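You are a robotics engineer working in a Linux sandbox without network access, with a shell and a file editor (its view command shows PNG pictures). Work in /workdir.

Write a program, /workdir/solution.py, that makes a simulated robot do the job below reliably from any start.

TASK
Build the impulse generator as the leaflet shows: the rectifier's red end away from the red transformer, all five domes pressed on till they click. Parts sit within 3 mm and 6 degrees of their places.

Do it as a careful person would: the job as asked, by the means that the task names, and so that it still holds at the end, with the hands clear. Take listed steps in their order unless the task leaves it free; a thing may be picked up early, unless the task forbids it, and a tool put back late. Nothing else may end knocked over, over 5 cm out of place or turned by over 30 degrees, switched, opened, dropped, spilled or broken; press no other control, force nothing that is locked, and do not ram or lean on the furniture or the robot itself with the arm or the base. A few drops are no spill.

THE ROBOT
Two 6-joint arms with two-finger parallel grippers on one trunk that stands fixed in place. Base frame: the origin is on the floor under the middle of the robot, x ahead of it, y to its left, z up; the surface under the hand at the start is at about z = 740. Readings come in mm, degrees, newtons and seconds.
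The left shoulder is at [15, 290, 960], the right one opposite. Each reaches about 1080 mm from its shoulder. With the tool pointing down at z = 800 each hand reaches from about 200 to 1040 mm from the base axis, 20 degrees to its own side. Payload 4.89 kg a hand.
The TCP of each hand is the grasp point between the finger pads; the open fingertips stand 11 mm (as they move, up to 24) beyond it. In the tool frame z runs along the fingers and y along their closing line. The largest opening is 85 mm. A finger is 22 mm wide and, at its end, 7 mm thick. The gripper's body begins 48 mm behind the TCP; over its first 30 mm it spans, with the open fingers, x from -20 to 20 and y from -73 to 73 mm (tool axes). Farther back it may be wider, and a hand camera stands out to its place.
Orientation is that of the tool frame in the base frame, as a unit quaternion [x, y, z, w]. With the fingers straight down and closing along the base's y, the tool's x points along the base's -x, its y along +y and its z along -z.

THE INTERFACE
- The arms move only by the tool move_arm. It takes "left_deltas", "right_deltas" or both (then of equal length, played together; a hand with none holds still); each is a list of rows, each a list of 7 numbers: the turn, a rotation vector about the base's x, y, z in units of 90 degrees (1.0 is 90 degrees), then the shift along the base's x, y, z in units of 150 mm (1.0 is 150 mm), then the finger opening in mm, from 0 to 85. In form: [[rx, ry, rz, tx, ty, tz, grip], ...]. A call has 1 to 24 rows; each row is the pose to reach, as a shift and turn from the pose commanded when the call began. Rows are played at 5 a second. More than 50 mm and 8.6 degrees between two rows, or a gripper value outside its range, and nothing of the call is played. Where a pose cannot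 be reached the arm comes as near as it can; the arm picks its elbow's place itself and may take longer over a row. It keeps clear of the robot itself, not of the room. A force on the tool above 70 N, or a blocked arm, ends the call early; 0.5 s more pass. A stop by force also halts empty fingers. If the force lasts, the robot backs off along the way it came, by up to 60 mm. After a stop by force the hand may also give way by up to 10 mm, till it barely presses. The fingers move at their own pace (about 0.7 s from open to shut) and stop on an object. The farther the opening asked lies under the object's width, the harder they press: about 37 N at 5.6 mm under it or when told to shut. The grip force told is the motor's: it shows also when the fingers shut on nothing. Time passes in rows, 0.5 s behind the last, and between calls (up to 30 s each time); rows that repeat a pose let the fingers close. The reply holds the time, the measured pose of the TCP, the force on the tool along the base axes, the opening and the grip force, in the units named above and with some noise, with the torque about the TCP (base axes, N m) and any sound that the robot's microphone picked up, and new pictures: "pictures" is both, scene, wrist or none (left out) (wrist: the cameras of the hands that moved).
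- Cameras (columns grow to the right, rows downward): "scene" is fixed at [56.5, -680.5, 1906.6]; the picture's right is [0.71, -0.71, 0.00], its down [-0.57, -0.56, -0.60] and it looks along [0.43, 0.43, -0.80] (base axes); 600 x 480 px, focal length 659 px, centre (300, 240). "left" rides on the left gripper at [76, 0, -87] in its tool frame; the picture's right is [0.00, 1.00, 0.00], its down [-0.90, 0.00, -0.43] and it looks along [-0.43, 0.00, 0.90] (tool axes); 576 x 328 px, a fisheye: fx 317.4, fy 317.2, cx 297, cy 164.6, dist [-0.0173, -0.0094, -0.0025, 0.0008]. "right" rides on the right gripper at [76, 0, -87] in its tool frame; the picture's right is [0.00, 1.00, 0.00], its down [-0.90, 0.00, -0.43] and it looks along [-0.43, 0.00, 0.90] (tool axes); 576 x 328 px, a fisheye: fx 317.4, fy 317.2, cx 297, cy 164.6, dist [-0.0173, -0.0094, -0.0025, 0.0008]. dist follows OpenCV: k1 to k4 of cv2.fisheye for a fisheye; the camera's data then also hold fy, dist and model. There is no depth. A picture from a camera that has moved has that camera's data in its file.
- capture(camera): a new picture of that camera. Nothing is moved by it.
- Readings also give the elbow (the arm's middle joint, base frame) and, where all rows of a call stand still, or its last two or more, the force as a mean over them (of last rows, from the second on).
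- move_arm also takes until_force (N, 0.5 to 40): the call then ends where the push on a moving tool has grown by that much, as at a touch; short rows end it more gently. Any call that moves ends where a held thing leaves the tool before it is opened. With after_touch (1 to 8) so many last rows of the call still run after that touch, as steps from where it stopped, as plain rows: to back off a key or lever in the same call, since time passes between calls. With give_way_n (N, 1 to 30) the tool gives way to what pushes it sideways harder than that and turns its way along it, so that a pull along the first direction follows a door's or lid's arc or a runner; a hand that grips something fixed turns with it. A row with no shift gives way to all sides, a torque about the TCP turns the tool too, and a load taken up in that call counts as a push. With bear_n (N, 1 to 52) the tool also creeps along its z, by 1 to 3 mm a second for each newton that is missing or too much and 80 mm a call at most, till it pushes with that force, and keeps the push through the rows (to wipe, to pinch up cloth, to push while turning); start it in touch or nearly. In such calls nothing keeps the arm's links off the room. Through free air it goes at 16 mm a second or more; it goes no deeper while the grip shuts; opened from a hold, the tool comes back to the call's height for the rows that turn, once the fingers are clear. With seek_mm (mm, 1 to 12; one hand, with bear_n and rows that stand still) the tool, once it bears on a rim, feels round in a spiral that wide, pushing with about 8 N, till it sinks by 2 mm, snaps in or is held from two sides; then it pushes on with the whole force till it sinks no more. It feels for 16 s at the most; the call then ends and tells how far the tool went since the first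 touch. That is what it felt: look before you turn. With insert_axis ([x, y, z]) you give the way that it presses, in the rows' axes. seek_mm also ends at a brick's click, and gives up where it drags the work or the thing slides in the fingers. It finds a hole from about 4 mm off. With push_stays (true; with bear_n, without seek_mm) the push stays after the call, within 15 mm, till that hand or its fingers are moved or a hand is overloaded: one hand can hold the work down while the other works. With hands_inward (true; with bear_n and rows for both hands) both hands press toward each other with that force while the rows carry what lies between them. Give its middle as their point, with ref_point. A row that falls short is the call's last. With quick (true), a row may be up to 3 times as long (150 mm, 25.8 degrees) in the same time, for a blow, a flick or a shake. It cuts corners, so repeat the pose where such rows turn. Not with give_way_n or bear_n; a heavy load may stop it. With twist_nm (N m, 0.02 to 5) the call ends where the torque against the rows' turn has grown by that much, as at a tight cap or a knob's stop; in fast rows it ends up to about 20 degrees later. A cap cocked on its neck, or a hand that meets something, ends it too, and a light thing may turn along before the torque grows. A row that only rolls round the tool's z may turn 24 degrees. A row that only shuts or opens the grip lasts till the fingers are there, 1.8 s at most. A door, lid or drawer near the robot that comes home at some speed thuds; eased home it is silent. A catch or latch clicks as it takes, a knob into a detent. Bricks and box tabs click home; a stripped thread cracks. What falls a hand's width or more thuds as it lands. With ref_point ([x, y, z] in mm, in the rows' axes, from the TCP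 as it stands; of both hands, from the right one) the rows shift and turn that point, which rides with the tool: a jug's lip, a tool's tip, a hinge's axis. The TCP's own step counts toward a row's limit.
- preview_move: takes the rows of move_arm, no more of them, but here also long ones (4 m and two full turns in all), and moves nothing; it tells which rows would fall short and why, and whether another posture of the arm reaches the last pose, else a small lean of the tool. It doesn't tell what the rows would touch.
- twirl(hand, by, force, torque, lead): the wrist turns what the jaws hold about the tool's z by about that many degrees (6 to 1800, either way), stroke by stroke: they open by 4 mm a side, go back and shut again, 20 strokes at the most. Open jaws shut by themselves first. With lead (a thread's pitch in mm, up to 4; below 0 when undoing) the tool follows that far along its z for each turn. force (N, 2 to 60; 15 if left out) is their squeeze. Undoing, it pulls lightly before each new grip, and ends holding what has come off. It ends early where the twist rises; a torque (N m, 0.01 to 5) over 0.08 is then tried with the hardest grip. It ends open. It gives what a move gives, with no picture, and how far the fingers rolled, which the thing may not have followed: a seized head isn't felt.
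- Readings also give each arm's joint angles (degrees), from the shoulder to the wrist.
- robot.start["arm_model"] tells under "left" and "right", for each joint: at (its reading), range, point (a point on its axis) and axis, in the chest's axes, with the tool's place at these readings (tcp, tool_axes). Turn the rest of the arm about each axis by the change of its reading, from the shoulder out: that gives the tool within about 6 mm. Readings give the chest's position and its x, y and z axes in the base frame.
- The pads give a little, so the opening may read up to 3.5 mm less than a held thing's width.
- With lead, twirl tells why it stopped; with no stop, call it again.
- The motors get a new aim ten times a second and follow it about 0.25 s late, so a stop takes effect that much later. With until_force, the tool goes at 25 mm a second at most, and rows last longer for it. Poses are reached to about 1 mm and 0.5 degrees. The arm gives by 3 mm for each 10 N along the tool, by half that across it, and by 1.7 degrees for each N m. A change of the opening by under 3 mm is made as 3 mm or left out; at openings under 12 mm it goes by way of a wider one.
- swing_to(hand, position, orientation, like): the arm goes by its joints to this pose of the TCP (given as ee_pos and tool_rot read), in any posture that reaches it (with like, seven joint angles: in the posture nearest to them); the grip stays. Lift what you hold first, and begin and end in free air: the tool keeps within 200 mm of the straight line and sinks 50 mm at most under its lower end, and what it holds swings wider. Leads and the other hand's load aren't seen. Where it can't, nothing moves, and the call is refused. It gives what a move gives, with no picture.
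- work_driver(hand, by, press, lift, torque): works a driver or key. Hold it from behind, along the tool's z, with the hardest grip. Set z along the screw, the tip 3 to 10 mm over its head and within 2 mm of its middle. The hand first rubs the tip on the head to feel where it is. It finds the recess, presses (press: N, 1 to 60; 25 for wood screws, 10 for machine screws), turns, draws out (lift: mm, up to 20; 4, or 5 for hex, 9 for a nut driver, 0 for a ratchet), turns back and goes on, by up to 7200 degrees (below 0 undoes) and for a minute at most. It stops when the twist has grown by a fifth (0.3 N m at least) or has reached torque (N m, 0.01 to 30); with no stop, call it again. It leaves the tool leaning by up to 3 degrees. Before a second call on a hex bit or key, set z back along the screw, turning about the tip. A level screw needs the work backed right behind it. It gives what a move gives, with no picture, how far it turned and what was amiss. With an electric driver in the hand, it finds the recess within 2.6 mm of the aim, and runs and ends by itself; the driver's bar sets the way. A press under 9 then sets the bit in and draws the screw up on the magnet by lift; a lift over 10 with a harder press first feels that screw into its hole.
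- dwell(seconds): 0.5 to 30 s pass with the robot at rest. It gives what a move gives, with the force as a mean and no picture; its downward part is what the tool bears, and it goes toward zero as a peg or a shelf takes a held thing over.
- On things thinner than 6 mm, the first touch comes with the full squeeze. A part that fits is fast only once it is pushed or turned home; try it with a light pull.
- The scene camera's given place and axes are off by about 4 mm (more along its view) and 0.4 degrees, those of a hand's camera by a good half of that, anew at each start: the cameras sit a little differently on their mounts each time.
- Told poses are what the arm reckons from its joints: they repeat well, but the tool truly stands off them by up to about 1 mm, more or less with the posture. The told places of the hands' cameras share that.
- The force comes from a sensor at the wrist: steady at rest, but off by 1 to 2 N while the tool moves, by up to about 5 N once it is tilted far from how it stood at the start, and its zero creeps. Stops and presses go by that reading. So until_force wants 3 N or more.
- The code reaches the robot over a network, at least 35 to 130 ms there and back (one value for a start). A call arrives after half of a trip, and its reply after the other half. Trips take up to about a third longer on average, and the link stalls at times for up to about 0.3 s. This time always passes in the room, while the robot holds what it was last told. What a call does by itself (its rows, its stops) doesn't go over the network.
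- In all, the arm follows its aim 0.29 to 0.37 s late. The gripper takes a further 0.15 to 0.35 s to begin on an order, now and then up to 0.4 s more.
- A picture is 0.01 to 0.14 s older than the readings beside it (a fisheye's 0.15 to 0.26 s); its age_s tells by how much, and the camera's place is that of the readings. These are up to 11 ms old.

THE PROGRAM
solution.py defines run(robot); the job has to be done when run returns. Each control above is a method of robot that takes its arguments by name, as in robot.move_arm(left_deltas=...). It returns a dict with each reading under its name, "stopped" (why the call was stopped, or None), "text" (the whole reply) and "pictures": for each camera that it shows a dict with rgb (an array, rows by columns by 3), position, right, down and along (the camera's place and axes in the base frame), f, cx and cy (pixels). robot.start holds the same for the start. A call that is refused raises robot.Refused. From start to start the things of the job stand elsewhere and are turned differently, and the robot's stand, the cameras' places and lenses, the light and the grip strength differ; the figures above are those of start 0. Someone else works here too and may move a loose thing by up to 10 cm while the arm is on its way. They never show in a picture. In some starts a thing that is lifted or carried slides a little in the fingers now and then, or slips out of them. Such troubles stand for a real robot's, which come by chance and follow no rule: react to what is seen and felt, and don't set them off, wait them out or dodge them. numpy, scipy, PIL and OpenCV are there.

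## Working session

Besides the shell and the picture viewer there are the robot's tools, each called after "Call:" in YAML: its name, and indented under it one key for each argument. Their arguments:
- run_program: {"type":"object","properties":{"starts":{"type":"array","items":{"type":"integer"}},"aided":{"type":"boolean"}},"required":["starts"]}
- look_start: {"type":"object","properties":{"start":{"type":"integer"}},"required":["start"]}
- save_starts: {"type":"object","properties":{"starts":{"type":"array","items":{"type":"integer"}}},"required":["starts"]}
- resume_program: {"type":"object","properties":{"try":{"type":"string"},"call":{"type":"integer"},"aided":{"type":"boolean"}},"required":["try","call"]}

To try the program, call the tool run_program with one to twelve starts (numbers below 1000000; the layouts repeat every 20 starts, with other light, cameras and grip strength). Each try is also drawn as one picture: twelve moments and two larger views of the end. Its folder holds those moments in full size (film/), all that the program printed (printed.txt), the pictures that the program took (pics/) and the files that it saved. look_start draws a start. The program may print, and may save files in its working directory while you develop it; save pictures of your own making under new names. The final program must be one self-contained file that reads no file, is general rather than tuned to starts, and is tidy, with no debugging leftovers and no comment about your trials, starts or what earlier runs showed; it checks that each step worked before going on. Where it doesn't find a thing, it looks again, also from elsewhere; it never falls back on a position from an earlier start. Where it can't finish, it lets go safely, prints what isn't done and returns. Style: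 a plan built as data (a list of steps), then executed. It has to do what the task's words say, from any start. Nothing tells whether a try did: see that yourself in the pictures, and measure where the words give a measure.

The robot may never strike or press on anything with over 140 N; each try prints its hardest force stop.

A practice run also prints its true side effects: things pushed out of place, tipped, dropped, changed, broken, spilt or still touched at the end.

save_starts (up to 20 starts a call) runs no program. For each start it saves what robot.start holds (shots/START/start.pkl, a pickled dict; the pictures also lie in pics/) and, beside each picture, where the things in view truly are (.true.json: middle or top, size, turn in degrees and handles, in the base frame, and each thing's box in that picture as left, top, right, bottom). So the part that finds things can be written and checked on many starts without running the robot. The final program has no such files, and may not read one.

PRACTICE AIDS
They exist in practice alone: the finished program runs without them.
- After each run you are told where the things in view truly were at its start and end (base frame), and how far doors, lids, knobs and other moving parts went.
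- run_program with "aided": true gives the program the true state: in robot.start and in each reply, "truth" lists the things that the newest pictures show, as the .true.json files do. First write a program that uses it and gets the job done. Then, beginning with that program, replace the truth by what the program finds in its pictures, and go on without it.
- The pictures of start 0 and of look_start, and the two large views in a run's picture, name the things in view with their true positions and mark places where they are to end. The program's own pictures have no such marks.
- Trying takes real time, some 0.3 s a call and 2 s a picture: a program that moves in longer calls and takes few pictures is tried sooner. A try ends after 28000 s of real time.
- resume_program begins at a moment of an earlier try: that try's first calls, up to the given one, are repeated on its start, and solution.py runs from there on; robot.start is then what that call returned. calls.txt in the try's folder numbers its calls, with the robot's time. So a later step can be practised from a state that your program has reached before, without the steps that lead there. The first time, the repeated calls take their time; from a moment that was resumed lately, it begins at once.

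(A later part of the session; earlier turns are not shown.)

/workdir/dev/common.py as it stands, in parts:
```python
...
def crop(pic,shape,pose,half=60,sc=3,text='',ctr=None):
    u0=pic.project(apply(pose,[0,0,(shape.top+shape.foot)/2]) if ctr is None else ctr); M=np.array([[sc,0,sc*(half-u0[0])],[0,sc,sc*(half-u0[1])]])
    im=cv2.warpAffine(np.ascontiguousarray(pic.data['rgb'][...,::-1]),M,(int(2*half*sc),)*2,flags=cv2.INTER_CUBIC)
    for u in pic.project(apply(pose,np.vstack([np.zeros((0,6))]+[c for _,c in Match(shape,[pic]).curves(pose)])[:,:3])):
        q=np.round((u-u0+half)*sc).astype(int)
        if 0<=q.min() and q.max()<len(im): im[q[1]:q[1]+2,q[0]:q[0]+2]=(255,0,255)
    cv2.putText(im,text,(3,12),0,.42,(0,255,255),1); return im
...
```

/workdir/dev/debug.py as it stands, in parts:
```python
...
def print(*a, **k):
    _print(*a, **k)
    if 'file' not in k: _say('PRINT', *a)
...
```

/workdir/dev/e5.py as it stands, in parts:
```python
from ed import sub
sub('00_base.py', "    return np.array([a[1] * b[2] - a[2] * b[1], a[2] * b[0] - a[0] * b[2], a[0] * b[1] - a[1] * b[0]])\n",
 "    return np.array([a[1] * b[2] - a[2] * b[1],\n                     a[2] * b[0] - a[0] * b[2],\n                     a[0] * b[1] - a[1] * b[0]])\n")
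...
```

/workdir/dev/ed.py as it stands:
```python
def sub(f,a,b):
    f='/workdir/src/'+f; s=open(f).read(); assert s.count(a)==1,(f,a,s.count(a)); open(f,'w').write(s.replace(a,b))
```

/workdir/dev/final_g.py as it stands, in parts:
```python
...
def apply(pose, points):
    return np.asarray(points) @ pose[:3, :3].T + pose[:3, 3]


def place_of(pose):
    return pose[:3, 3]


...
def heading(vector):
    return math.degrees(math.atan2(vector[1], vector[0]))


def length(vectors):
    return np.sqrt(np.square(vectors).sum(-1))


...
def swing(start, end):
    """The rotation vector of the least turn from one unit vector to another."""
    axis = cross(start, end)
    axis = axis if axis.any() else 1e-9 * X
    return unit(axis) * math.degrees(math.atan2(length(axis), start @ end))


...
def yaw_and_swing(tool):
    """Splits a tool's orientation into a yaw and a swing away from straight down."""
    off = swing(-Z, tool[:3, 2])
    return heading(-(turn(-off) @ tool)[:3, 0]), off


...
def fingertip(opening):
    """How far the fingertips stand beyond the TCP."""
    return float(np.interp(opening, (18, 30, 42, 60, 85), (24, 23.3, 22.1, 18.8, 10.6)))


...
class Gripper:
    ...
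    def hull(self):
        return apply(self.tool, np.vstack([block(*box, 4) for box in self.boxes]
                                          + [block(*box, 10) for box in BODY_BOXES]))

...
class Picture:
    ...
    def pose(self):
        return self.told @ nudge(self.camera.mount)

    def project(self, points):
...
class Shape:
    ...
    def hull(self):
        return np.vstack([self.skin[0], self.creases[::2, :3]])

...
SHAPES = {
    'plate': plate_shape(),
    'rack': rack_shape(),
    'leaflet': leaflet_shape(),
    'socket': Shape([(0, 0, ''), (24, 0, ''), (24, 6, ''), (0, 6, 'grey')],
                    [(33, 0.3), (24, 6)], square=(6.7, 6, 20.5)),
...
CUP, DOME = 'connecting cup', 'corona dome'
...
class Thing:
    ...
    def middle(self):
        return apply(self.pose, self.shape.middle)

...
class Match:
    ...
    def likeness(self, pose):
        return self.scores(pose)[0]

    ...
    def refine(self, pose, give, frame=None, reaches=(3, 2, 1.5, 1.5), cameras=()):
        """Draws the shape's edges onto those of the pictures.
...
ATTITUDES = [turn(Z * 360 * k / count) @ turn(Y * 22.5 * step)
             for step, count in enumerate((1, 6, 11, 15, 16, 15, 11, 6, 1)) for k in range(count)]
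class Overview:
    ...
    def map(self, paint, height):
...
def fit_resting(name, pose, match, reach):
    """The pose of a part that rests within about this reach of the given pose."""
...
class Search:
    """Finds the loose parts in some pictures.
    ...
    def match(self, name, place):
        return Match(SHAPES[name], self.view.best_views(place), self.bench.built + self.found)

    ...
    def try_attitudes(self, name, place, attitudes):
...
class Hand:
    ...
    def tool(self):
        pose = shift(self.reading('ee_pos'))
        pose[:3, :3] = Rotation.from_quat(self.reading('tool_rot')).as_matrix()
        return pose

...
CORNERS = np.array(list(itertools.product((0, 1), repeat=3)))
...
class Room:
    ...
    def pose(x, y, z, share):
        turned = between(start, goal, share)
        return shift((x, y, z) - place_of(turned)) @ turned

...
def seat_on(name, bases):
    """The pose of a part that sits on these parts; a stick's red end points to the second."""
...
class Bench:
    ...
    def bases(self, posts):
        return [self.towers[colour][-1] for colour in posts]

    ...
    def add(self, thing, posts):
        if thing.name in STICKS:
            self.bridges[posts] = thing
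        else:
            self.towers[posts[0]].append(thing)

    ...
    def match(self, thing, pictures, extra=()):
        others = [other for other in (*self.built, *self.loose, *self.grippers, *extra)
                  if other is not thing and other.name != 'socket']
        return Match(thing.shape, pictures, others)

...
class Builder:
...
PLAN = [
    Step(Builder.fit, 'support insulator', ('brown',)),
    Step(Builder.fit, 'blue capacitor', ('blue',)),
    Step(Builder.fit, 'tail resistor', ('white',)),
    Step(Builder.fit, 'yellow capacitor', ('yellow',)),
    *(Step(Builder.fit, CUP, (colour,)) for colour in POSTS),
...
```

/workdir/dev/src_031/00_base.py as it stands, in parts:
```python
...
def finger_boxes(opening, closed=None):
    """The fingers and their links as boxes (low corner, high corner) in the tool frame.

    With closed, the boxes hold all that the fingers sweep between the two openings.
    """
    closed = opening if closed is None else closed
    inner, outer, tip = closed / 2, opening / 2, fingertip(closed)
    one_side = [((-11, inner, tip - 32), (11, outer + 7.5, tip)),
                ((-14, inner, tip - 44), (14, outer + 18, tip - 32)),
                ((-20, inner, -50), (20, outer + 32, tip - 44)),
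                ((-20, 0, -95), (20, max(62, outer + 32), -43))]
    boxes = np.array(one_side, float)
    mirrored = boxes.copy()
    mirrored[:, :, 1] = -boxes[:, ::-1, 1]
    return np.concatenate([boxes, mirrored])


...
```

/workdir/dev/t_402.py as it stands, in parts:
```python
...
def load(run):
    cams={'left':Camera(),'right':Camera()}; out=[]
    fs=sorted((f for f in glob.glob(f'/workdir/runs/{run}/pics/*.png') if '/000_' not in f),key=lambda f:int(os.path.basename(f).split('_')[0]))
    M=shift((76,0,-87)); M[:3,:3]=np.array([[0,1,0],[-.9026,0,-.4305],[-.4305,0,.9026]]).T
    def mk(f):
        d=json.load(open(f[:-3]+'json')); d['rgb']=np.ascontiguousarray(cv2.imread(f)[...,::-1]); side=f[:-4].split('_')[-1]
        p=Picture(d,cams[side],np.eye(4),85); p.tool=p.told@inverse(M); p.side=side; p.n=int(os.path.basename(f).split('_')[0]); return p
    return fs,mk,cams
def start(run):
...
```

```bash
cd /workdir; for r in runs/*; do n=${r##*start}; [ $((n%20)) = 4 ] && [ -f $r/log.txt ] && { echo $r; grep -m4 "rectifier" $r/log.txt | cut -c1-200; }; done; grep -l "met something" runs/*/printed.txt; grep -h "met something" runs/*/printed.txt | sed 's/.*way to//' | sort | uniq -c; cd dev; python - <<'E'
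from t_402 import *
fs,mk,cams=load('032_start444')
ps=[p for p in map(mk,fs) if p.tool[2,3]<790]
print([(p.n,place_of(p.tool).round(1)) for p in ps])
cv2.imwrite('/workdir/pics/m.png',cv2.resize(np.ascontiguousarray(ps[0].data['rgb'][...,::-1]),None,fx=2,fy=2,interpolation=cv2.INTER_CUBIC))
E
```

```text
runs/009_start4
[206 492s] STEP fit the rectifier stick at red and brown cpu 116
[211 507s]   close rectifier stick [ 717.8 -159.6  749. ] moved 1.6 like 0.67 err [-0.2  0.4  0. ] yaw 0.0 tilt 0.0/0
[215 519s]   picked rectifier stick by right [ 735.1 -166.6  770.3] yaw -8 off 12 open 18.0 hold [17.9  0.  21.9]
[218 526s]   hold rectifier stick shift [-0.   0.9  1. ] turn [ 0.   0.1 -0. ] like 0.63 open 18.0 err [ 1.6  0.4 -0.9] yaw -0.3 tilt 0.3/13 | before err [0.7 0.5 0.1] yaw -0.3 tilt 0.3/13
runs/015_start2004
[367 969s] STEP fit the rectifier stick at red and brown cpu 456
[372 984s]   close rectifier stick [ 717.9 -159.8  749. ] moved 1.4 like 0.68 err [-0.1  0.2  0. ] yaw -0.3 tilt 0.0/0
[376 996s]   picked rectifier stick by right [ 734.8 -167.   770.4] yaw -9 off 12 open 17.9 hold [17.8 -0.  21.9]
[379 1003s]   hold rectifier stick shift [0.1 0.1 0.3] turn [-0.  0.  0.] like 0.64 open 17.9 err [-0.1 -0.2  0.4] yaw -0.2 tilt 0.1/13 | before err [-0.2 -0.3  0.7] yaw -0.2 tilt 0.1/13
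runs/017_start104
[233 569s]   close rectifier stick [ 717.6 -159.6  749. ] moved 1.2 like 0.65 err [-0.4  0.4  0. ] yaw -0.3 tilt 0.0/0
[237 580s]   picked rectifier stick by right [ 734.7 -166.7  770.6] yaw -8 off 12 open 18.0 hold [17.9 -0.  22.1]
[239 586s]   hold rectifier stick shift [-0.3 -0.1  0.2] turn [0. 0. 0.] like 0.56 open 18.0 err [ 0.1 -0.2 -1. ] yaw -0.2 tilt 0.1/18 | before err [-0.2 -0.2 -0.8] yaw -0.2 tilt 0.1/18
[244 596s]   lower rectifier stick -> True at [544.  145.4 771.1] yaw 30 off 6 part [530.  134.3 749. ]
runs/022_start304
[231 554s] STEP fit the rectifier stick at red and brown cpu 120
[236 568s]   close rectifier stick [ 717.8 -158.8  749. ] moved 2.0 like 0.65 err [-0.2  1.2  0. ] yaw -0.4 tilt 0.0/0
[240 581s]   picked rectifier stick by right [ 735.  -165.5  770.3] yaw -8 off 12 open 18.3 hold [18.  -0.  21.7]
[244 594s]   hold rectifier stick shift [-0.   0.8  0.7] turn [0. 0. 0.] like 0.69 open 18.3 err [ 1.2  0.  -0.5] yaw -0.9 tilt 0.1/14 | before err [0.4 0.1 0.1] yaw -0.9 tilt 0.1/14
runs/032_start444
[78 229s]   close rectifier stick [ 717.8 -159.1  749. ] moved 0.3 like 0.69 err [-0.2  0.9  0. ] yaw -0.6 tilt 0.0/0
[82 239s] PRINT fit the support insulator at brown: the fingers met something on their way to the rectifier stick
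[115 308s]   close rectifier stick [ 717.7 -159.1  749. ] moved 0.9 like 0.68 err [-0.3  0.9  0. ] yaw -0.7 tilt 0.0/0
[119 319s] PRINT fit the support insulator at brown: the fingers met something on their way to the rectifier stick
runs/010_start31/printed.txt
runs/018_start201/printed.txt
runs/018_start219/printed.txt
runs/023_start312/printed.txt
runs/031_start444/printed.txt
runs/031_start448/printed.txt
runs/032_start444/printed.txt
      6  the blue capacitor
      2  the connecting cup
      1  the green resistor
      6  the rectifier stick
      1  the spark gap tube
[(102, array([ 734.9, -159.8,  772.4])), (143, array([ 734.7, -160.6,  772.2])), (184, array([ 734.5, -161.1,  772.2]))]
```

View /workdir/pics/m.png

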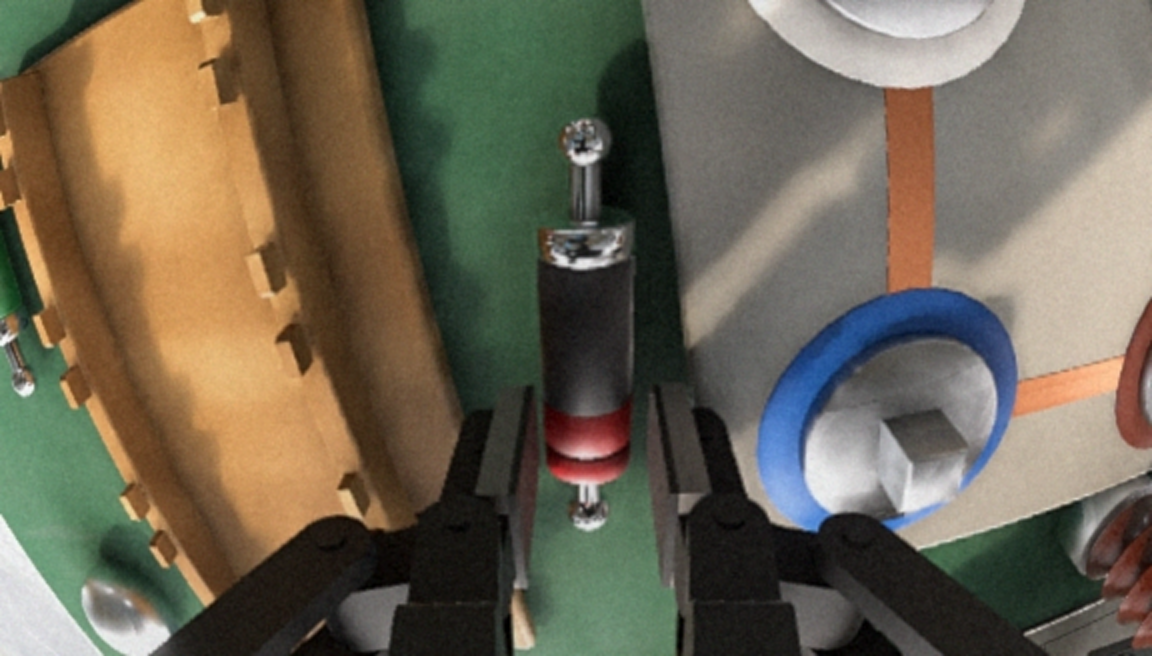

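```bash
cd /workdir/dev; cat > t_link.py <<'E'
from t_402 import *
e=next(iter(pickle.load(open('/workdir/runs/032_start444/log.pkl','rb'))))
fs,mk,cams=load('032_start444'); cams['right'].mount=[p['mount'] for p in e['pics'] if p['side']=='right'][0]
p=[p for p in map(mk,fs) if p.tool[2,3]<790][0]
def draw(p,tool,opening,win,sc,boxes):
    x0,y0,x1,y1=win; im=cv2.resize(np.ascontiguousarray(p.data['rgb'][y0:y1,x0:x1,::-1]),None,fx=sc,fy=sc,interpolation=cv2.INTER_CUBIC); im=np.uint8(255*(im/255.)**.55)
    for (lo,hi),c in boxes:
      for s in (1,-1):
        cs=(np.array(lo)+CORNERS*(np.array(hi)-lo))*(1,s,1)
        for i in range(8):
            for j in range(i):
                if np.abs(CORNERS[i]-CORNERS[j]).sum()==1:
                    u=(p.project(apply(tool,np.linspace(cs[i],cs[j],8)))-(x0,y0)+.5)*sc
                    cv2.polylines(im,[np.int32(u)],False,c,1)
    return im
def boxes(o): 
    tip=fingertip(o); return [(((-11,o/2,tip-32),(11,o/2+7.5,tip)),(0,255,0)),(((-7,o/2+7.5,tip-32),(7,o/2+13,tip-4.5)),(255,0,255))]
a=draw(p,p.tool,23.1,(215,175,390,290),4,boxes(23.1))
# the giver seen by the other hand
f=glob.glob('/workdir/runs/028_start432/pics/645_left.png')[0]; g=cv2.resize(cv2.imread(f)[60:175,250:400],None,fx=4,fy=4,interpolation=cv2.INTER_CUBIC); g=np.uint8(255*(g/255.)**.55)
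cv2.imwrite('/workdir/pics/m.png',np.hstack([a,g]))
E
python t_link.py
```

```text
(no output)
```

View /workdir/pics/m.png

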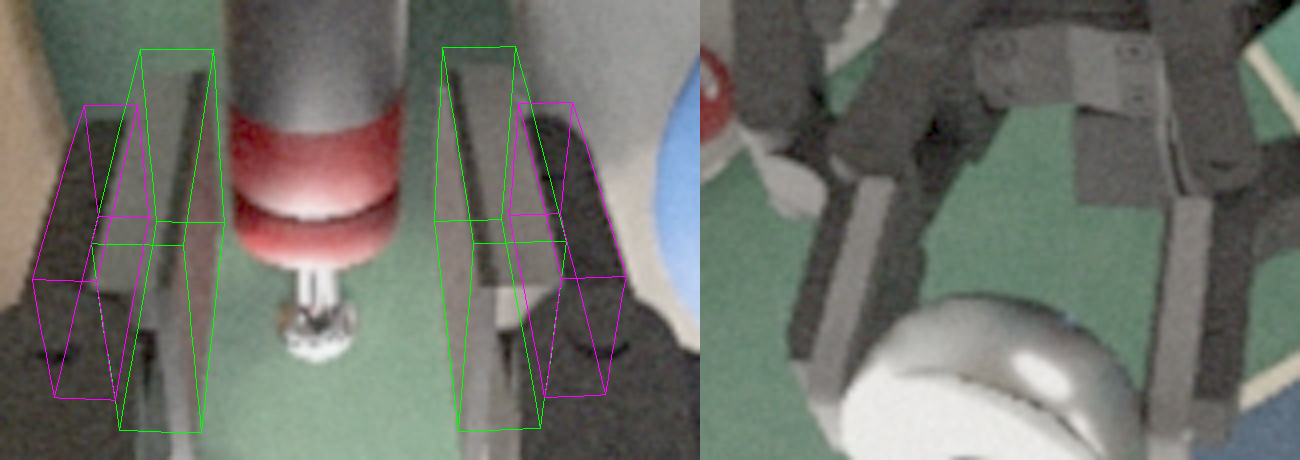

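```bash
cd /workdir/dev; python - <<'E'
from ed import sub
sub('00_base.py','''    one_side = [((-11, inner, tip - 32), (11, outer + 7.5, tip)),
''','''    one_side = [((-11, inner, tip - 32), (11, outer + 7.5, tip)),
                ((-7.5, inner, tip - 32), (7.5, outer + 13, tip - 4.5)),
''')
E
cat > t_cache.py <<'E'
from t_402 import *
import sys
R_=['028_start%d'%n for n in range(430,434)]+['030_start%d'%n for n in range(434,442)]+['031_start%d'%n for n in range(442,450)]
if __name__=='__main__':
  for run in R_[int(sys.argv[1])::2]:
    b,B,P,fs,mk=start(run); pickle.dump(B,open(f'/workdir/dev/B_{run}.pkl','wb')); print(run,len(B.loose),flush=True)
E
python -c "import common"; (python t_cache.py 0 > /tmp/r0.txt 2>&1 &  python t_cache.py 1 > /tmp/r1.txt 2>&1; wait); cat /tmp/r0.txt /tmp/r1.txt | tr '\n' ' '
```

```text
028_start430 18 028_start432 18 030_start434 18 030_start436 18 030_start438 18 030_start440 18 031_start442 18 031_start444 18 031_start446 18 031_start448 18 028_start431 18 028_start433 18 030_start435 18 030_start437 18 030_start439 18 030_start441 18 031_start443 18 031_start445 18 031_start447 18 031_start449 18 
```

```bash
cd /workdir/dev; cat > t_445.py <<'E'
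from t_402 import *
fs,mk,cams=load('031_start445')
N={int(os.path.basename(f).split('_')[0]):f for f in fs}
ims=[]
for n in (665,676,678,687,696,737):
    im=cv2.imread(N[n]); cv2.putText(im,str(n),(3,14),0,.5,(0,255,255)); ims.append(im)
cv2.imwrite('/workdir/pics/m.png',np.vstack([np.hstack(ims[k:k+2]) for k in (0,2,4)]))
E
python t_445.py
```

```text
(no output)
```

View /workdir/pics/m.png

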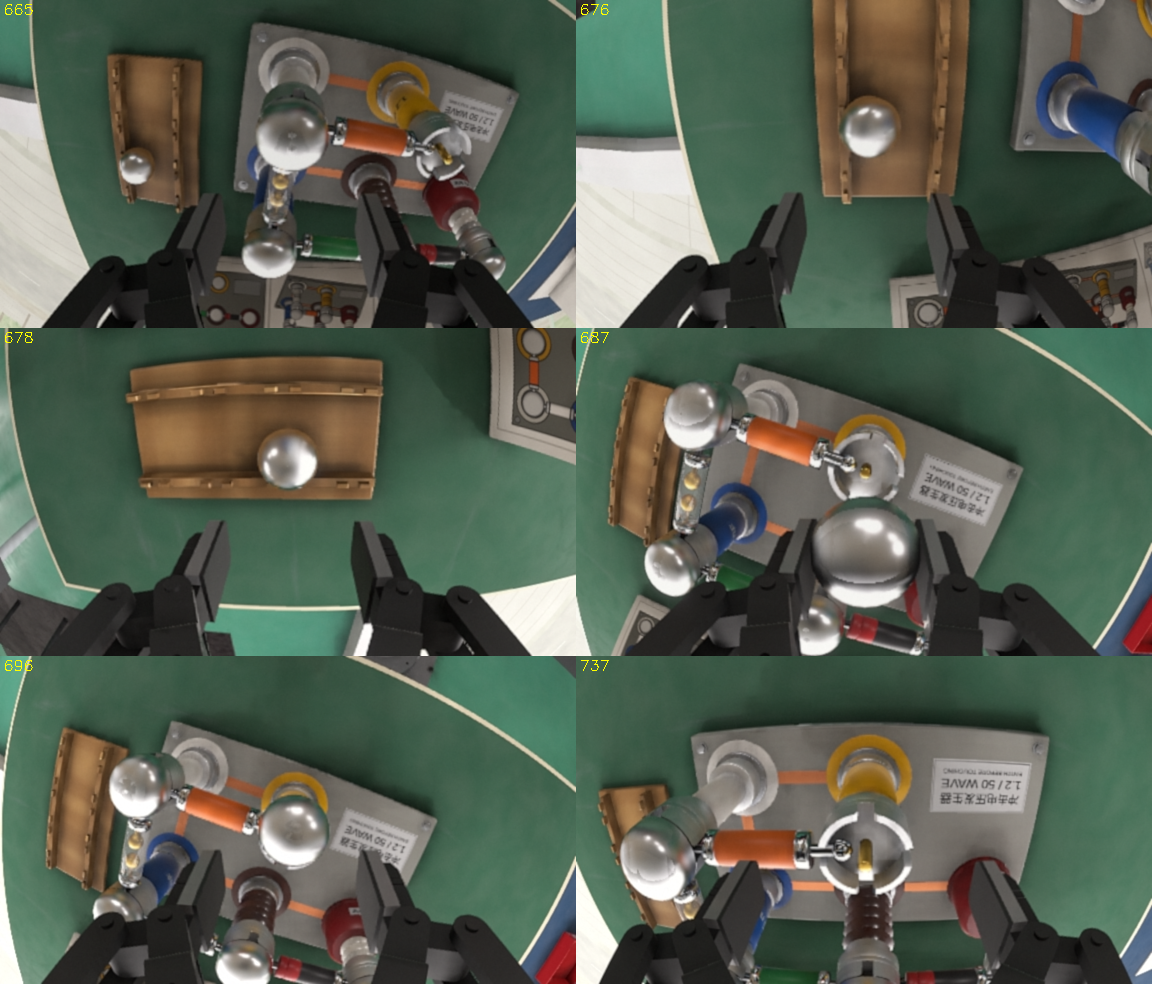

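```bash
cd /workdir/dev; cat > t_445.py <<'E'
from t_402 import *
b,B,P,fs,mk=start('031_start445'); ims=[]
for st in PLAN[:-2]:
    if st.action is Builder.fit: B.add(Thing(st.part,seat_on(st.part,B.bases(st.posts))),st.posts)
N={int(os.path.basename(f).split('_')[0]):f for f in fs}; S=SHAPES[DOME]
tilt=lambda p: round(length(swing(Z,p[:3,2])))
ps=[mk(N[n]) for n in (676,678)]
for p in ps: p.opening=56
print('rack',place_of(B.rack.pose),heading(B.rack.pose[:3,0]))
B.loose=[]; s=Search(ps,B); s.try_attitudes(DOME,np.array([622,-355,750.]),ATTITUDES)
seen=set()
for merit,t in sorted(s.trials,key=lambda t:-t[0]):
    print(round(merit,2),tilt(t.pose),t.pose[:3,2].round(2),t.middle.round(1),round(t.hull[:,2].min(),1),B.match(t,ps).likeness(t.pose).round(2))
    if tilt(t.pose)//10 not in seen and tilt(t.pose)<90: ims.append(np.vstack([crop(p,S,t.pose,48,2,f'{p.n} {tilt(t.pose)}') for p in ps]))
    seen.add(tilt(t.pose)//10)
p=mk(N[696]); p.opening=56; print(yaw_and_swing(p.tool)); step=PLAN[-2]; bases=B.bases(step.posts); seat=seat_on(DOME,bases)
thing=Thing(step.part,seat); m=B.match(thing,[p]); m.others=[o for o in m.others if o not in bases]
qs=[m.refine(thing.pose,(1,1,1,0,0,0),reaches=(2,1.5)),fit_resting(step.part,thing.pose,m,1.5)]
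print([(m.likeness(q).round(2),place_of(q-seat).round(1)) for q in qs])
ims.append(crop(p,S,seat,64,3,'696 seat'))
p=mk(N[665]); p.opening=56; ims.append(crop(p,S,B.towers['white'][-1].pose,64,3,'665 seat'))
cv2.imwrite('/workdir/pics/m.png',np.hstack(ims))
print([(n,N[n][-9:-4]) for n in N if 594<n<650])
E
python t_445.py; sed -n 585,625p ../runs/031_start445/calls.txt | tr '\n' ';'
```

```text
rack [ 587.0652452  -342.19509237  740.        ] 0.13521326040765264
1.0 0 [0. 0. 1.] [ 617.4 -359.3  760. ] 748.0 0.69
0.91 166 [ 0.14  0.2  -0.97] [ 619.  -355.9  754.5] 742.1 0.71
0.9 20 [-0.11  0.33  0.94] [ 617.8 -354.5  767.2] 748.7 0.83
0.9 21 [-0.15 -0.34  0.93] [ 617.4 -358.3  768.2] 749.4 0.83
0.87 27 [-0.45  0.05  0.89] [ 615.3 -356.9  765.2] 745.0 0.8
0.68 152 [-0.46 -0.03 -0.89] [ 615.8 -355.5  757.4] 743.7 0.64
(20.353477805042598, array([-4.28957199, 11.35292239,  0.        ]))
[(np.float64(0.65), array([-0.3,  1. , -0. ])), (np.float64(0.63), array([-0.8,  2.5,  0. ]))]
[(596, 'right'), (607, '_left'), (609, '_left'), (611, '_left'), (613, '_left'), (615, '_left'), (617, '_left'), (620, 'right'), (622, 'right'), (624, 'right'), (626, 'right'), (628, 'right'), (630, 'right'), (634, 'right'), (637, '_left'), (640, '_left'), (643, '_left'), (646, 'right'), (648, 'right')]
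585 1443.7 s move_arm;586 1443.8 s capture;587 1448.7 s move_arm;588 1452.9 s move_arm;589 1453.1 s capture;590 1456.8 s move_arm;591 1461.1 s move_arm;592 1461.2 s capture;593 1465.1 s move_arm;594 1497.6 s move_arm;595 1497.7 s capture;596 1501.6 s move_arm;597 1501.6 s capture;598 1503.7 s move_arm;599 1508.3 s move_arm;600 1510.2 s move_arm;601 1512.3 s move_arm;602 1517.9 s move_arm;603 1523.4 s move_arm;604 1526.4 s move_arm;605 1526.5 s capture;606 1528.2 s move_arm;607 1529.1 s move_arm;608 1530.7 s move_arm;609 1533.1 s move_arm;610 1534.0 s move_arm;611 1536.3 s move_arm;612 1538.5 s move_arm;613 1538.6 s capture;614 1540.6 s move_arm;615 1542.0 s move_arm;616 1543.9 s move_arm;617 1545.8 s move_arm;618 1546.9 s move_arm;619 1547.9 s move_arm;620 1549.0 s move_arm;621 1550.1 s move_arm;622 1551.7 s move_arm;623 1555.2 s move_arm;624 1555.3 s capture;625 1559.2 s move_arm;
```

View /workdir/pics/m.png

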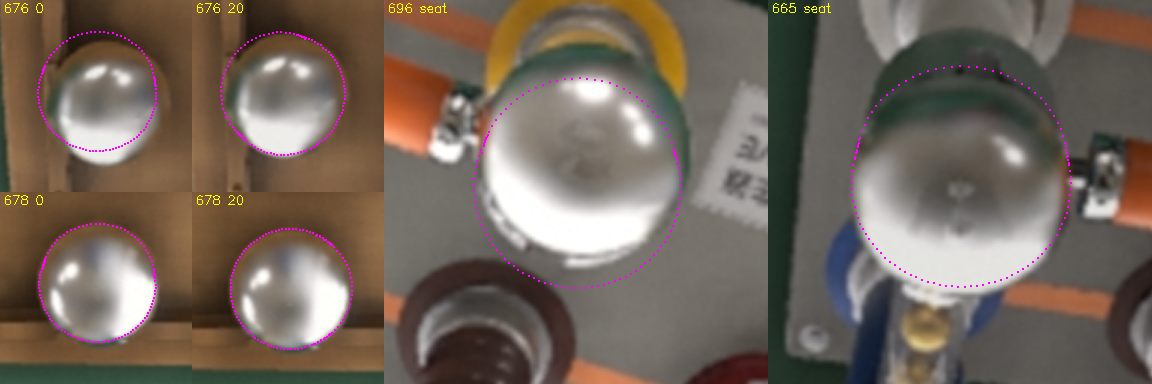

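```bash
cd /workdir; ls; ls src dev | head -120; wc -l src/*.py solution.py; diff -r src dev/src_031
```

```text
all_true.txt
dev
pics
runs
shots
solution.py
src
start0
tools_m.py
dev:
B_028_start430.pkl
B_028_start431.pkl
B_028_start432.pkl
B_028_start433.pkl
B_030_start434.pkl
B_030_start435.pkl
B_030_start436.pkl
B_030_start437.pkl
B_030_start438.pkl
B_030_start439.pkl
B_030_start440.pkl
B_030_start441.pkl
B_031_start442.pkl
B_031_start443.pkl
B_031_start444.pkl
B_031_start445.pkl
B_031_start446.pkl
B_031_start447.pkl
B_031_start448.pkl
B_031_start449.pkl
a1.txt
a2.txt
c1.py
calib.pkl
cam.py
collect.py
common.py
debug.py
e1.py
e2.py
e3.py
e4.py
e5.py
e6.py
ed.py
ev.sh
final_a.py
final_b.py
final_c.py
final_d.py
final_e.py
final_f.py
final_g.py
found0.pkl
found1.pkl
found10.pkl
found11.pkl
found12.pkl
found13.pkl
found14.pkl
found15.pkl
found16.pkl
found17.pkl
found18.pkl
found19.pkl
found2.pkl
found3.pkl
found4.pkl
found5.pkl
found6.pkl
found7.pkl
found8.pkl
found9.pkl
fs.py
lb.py
lint.py
m1.py
m2.py
m3.py
m4.npy
m4.py
meas.py
mk.sh
mont.py
ov.py
par.sh
pv.py
rl.py
sol.py
src_011
src_015
src_018
src_020
src_023
src_024
src_025
src_026
src_028
src_030
src_031
src_mid
t_112.py
t_201.py
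t_2201.py
t_402.py
t_403.py
t_412.py
t_423.py
t_432.py
t_432b.py
t_432c.py
t_432d.py
t_432e.py
t_432f.py
t_438.py
t_444.py
t_445.py
t_among.py
t_base.py
t_base2.py
t_cache.py
t_cal.py
t_cal2.py
t_cal3.py
t_close.py
t_clut.py
t_dh.py
t_fall.py
t_find.py
   188 src/00_base.py
   109 src/10_picture.py
   317 src/20_shapes.py
   130 src/30_fit.py
   433 src/40_find.py
   132 src/50_hand.py
   250 src/60_plan.py
   130 src/70_bench.py
   532 src/80_job.py
  2220 solution.py
  4441 total
diff -r src/00_base.py dev/src_031/00_base.py
146d145
<                 ((-7.5, inner, tip - 32), (7.5, outer + 13, tip - 4.5)),
```

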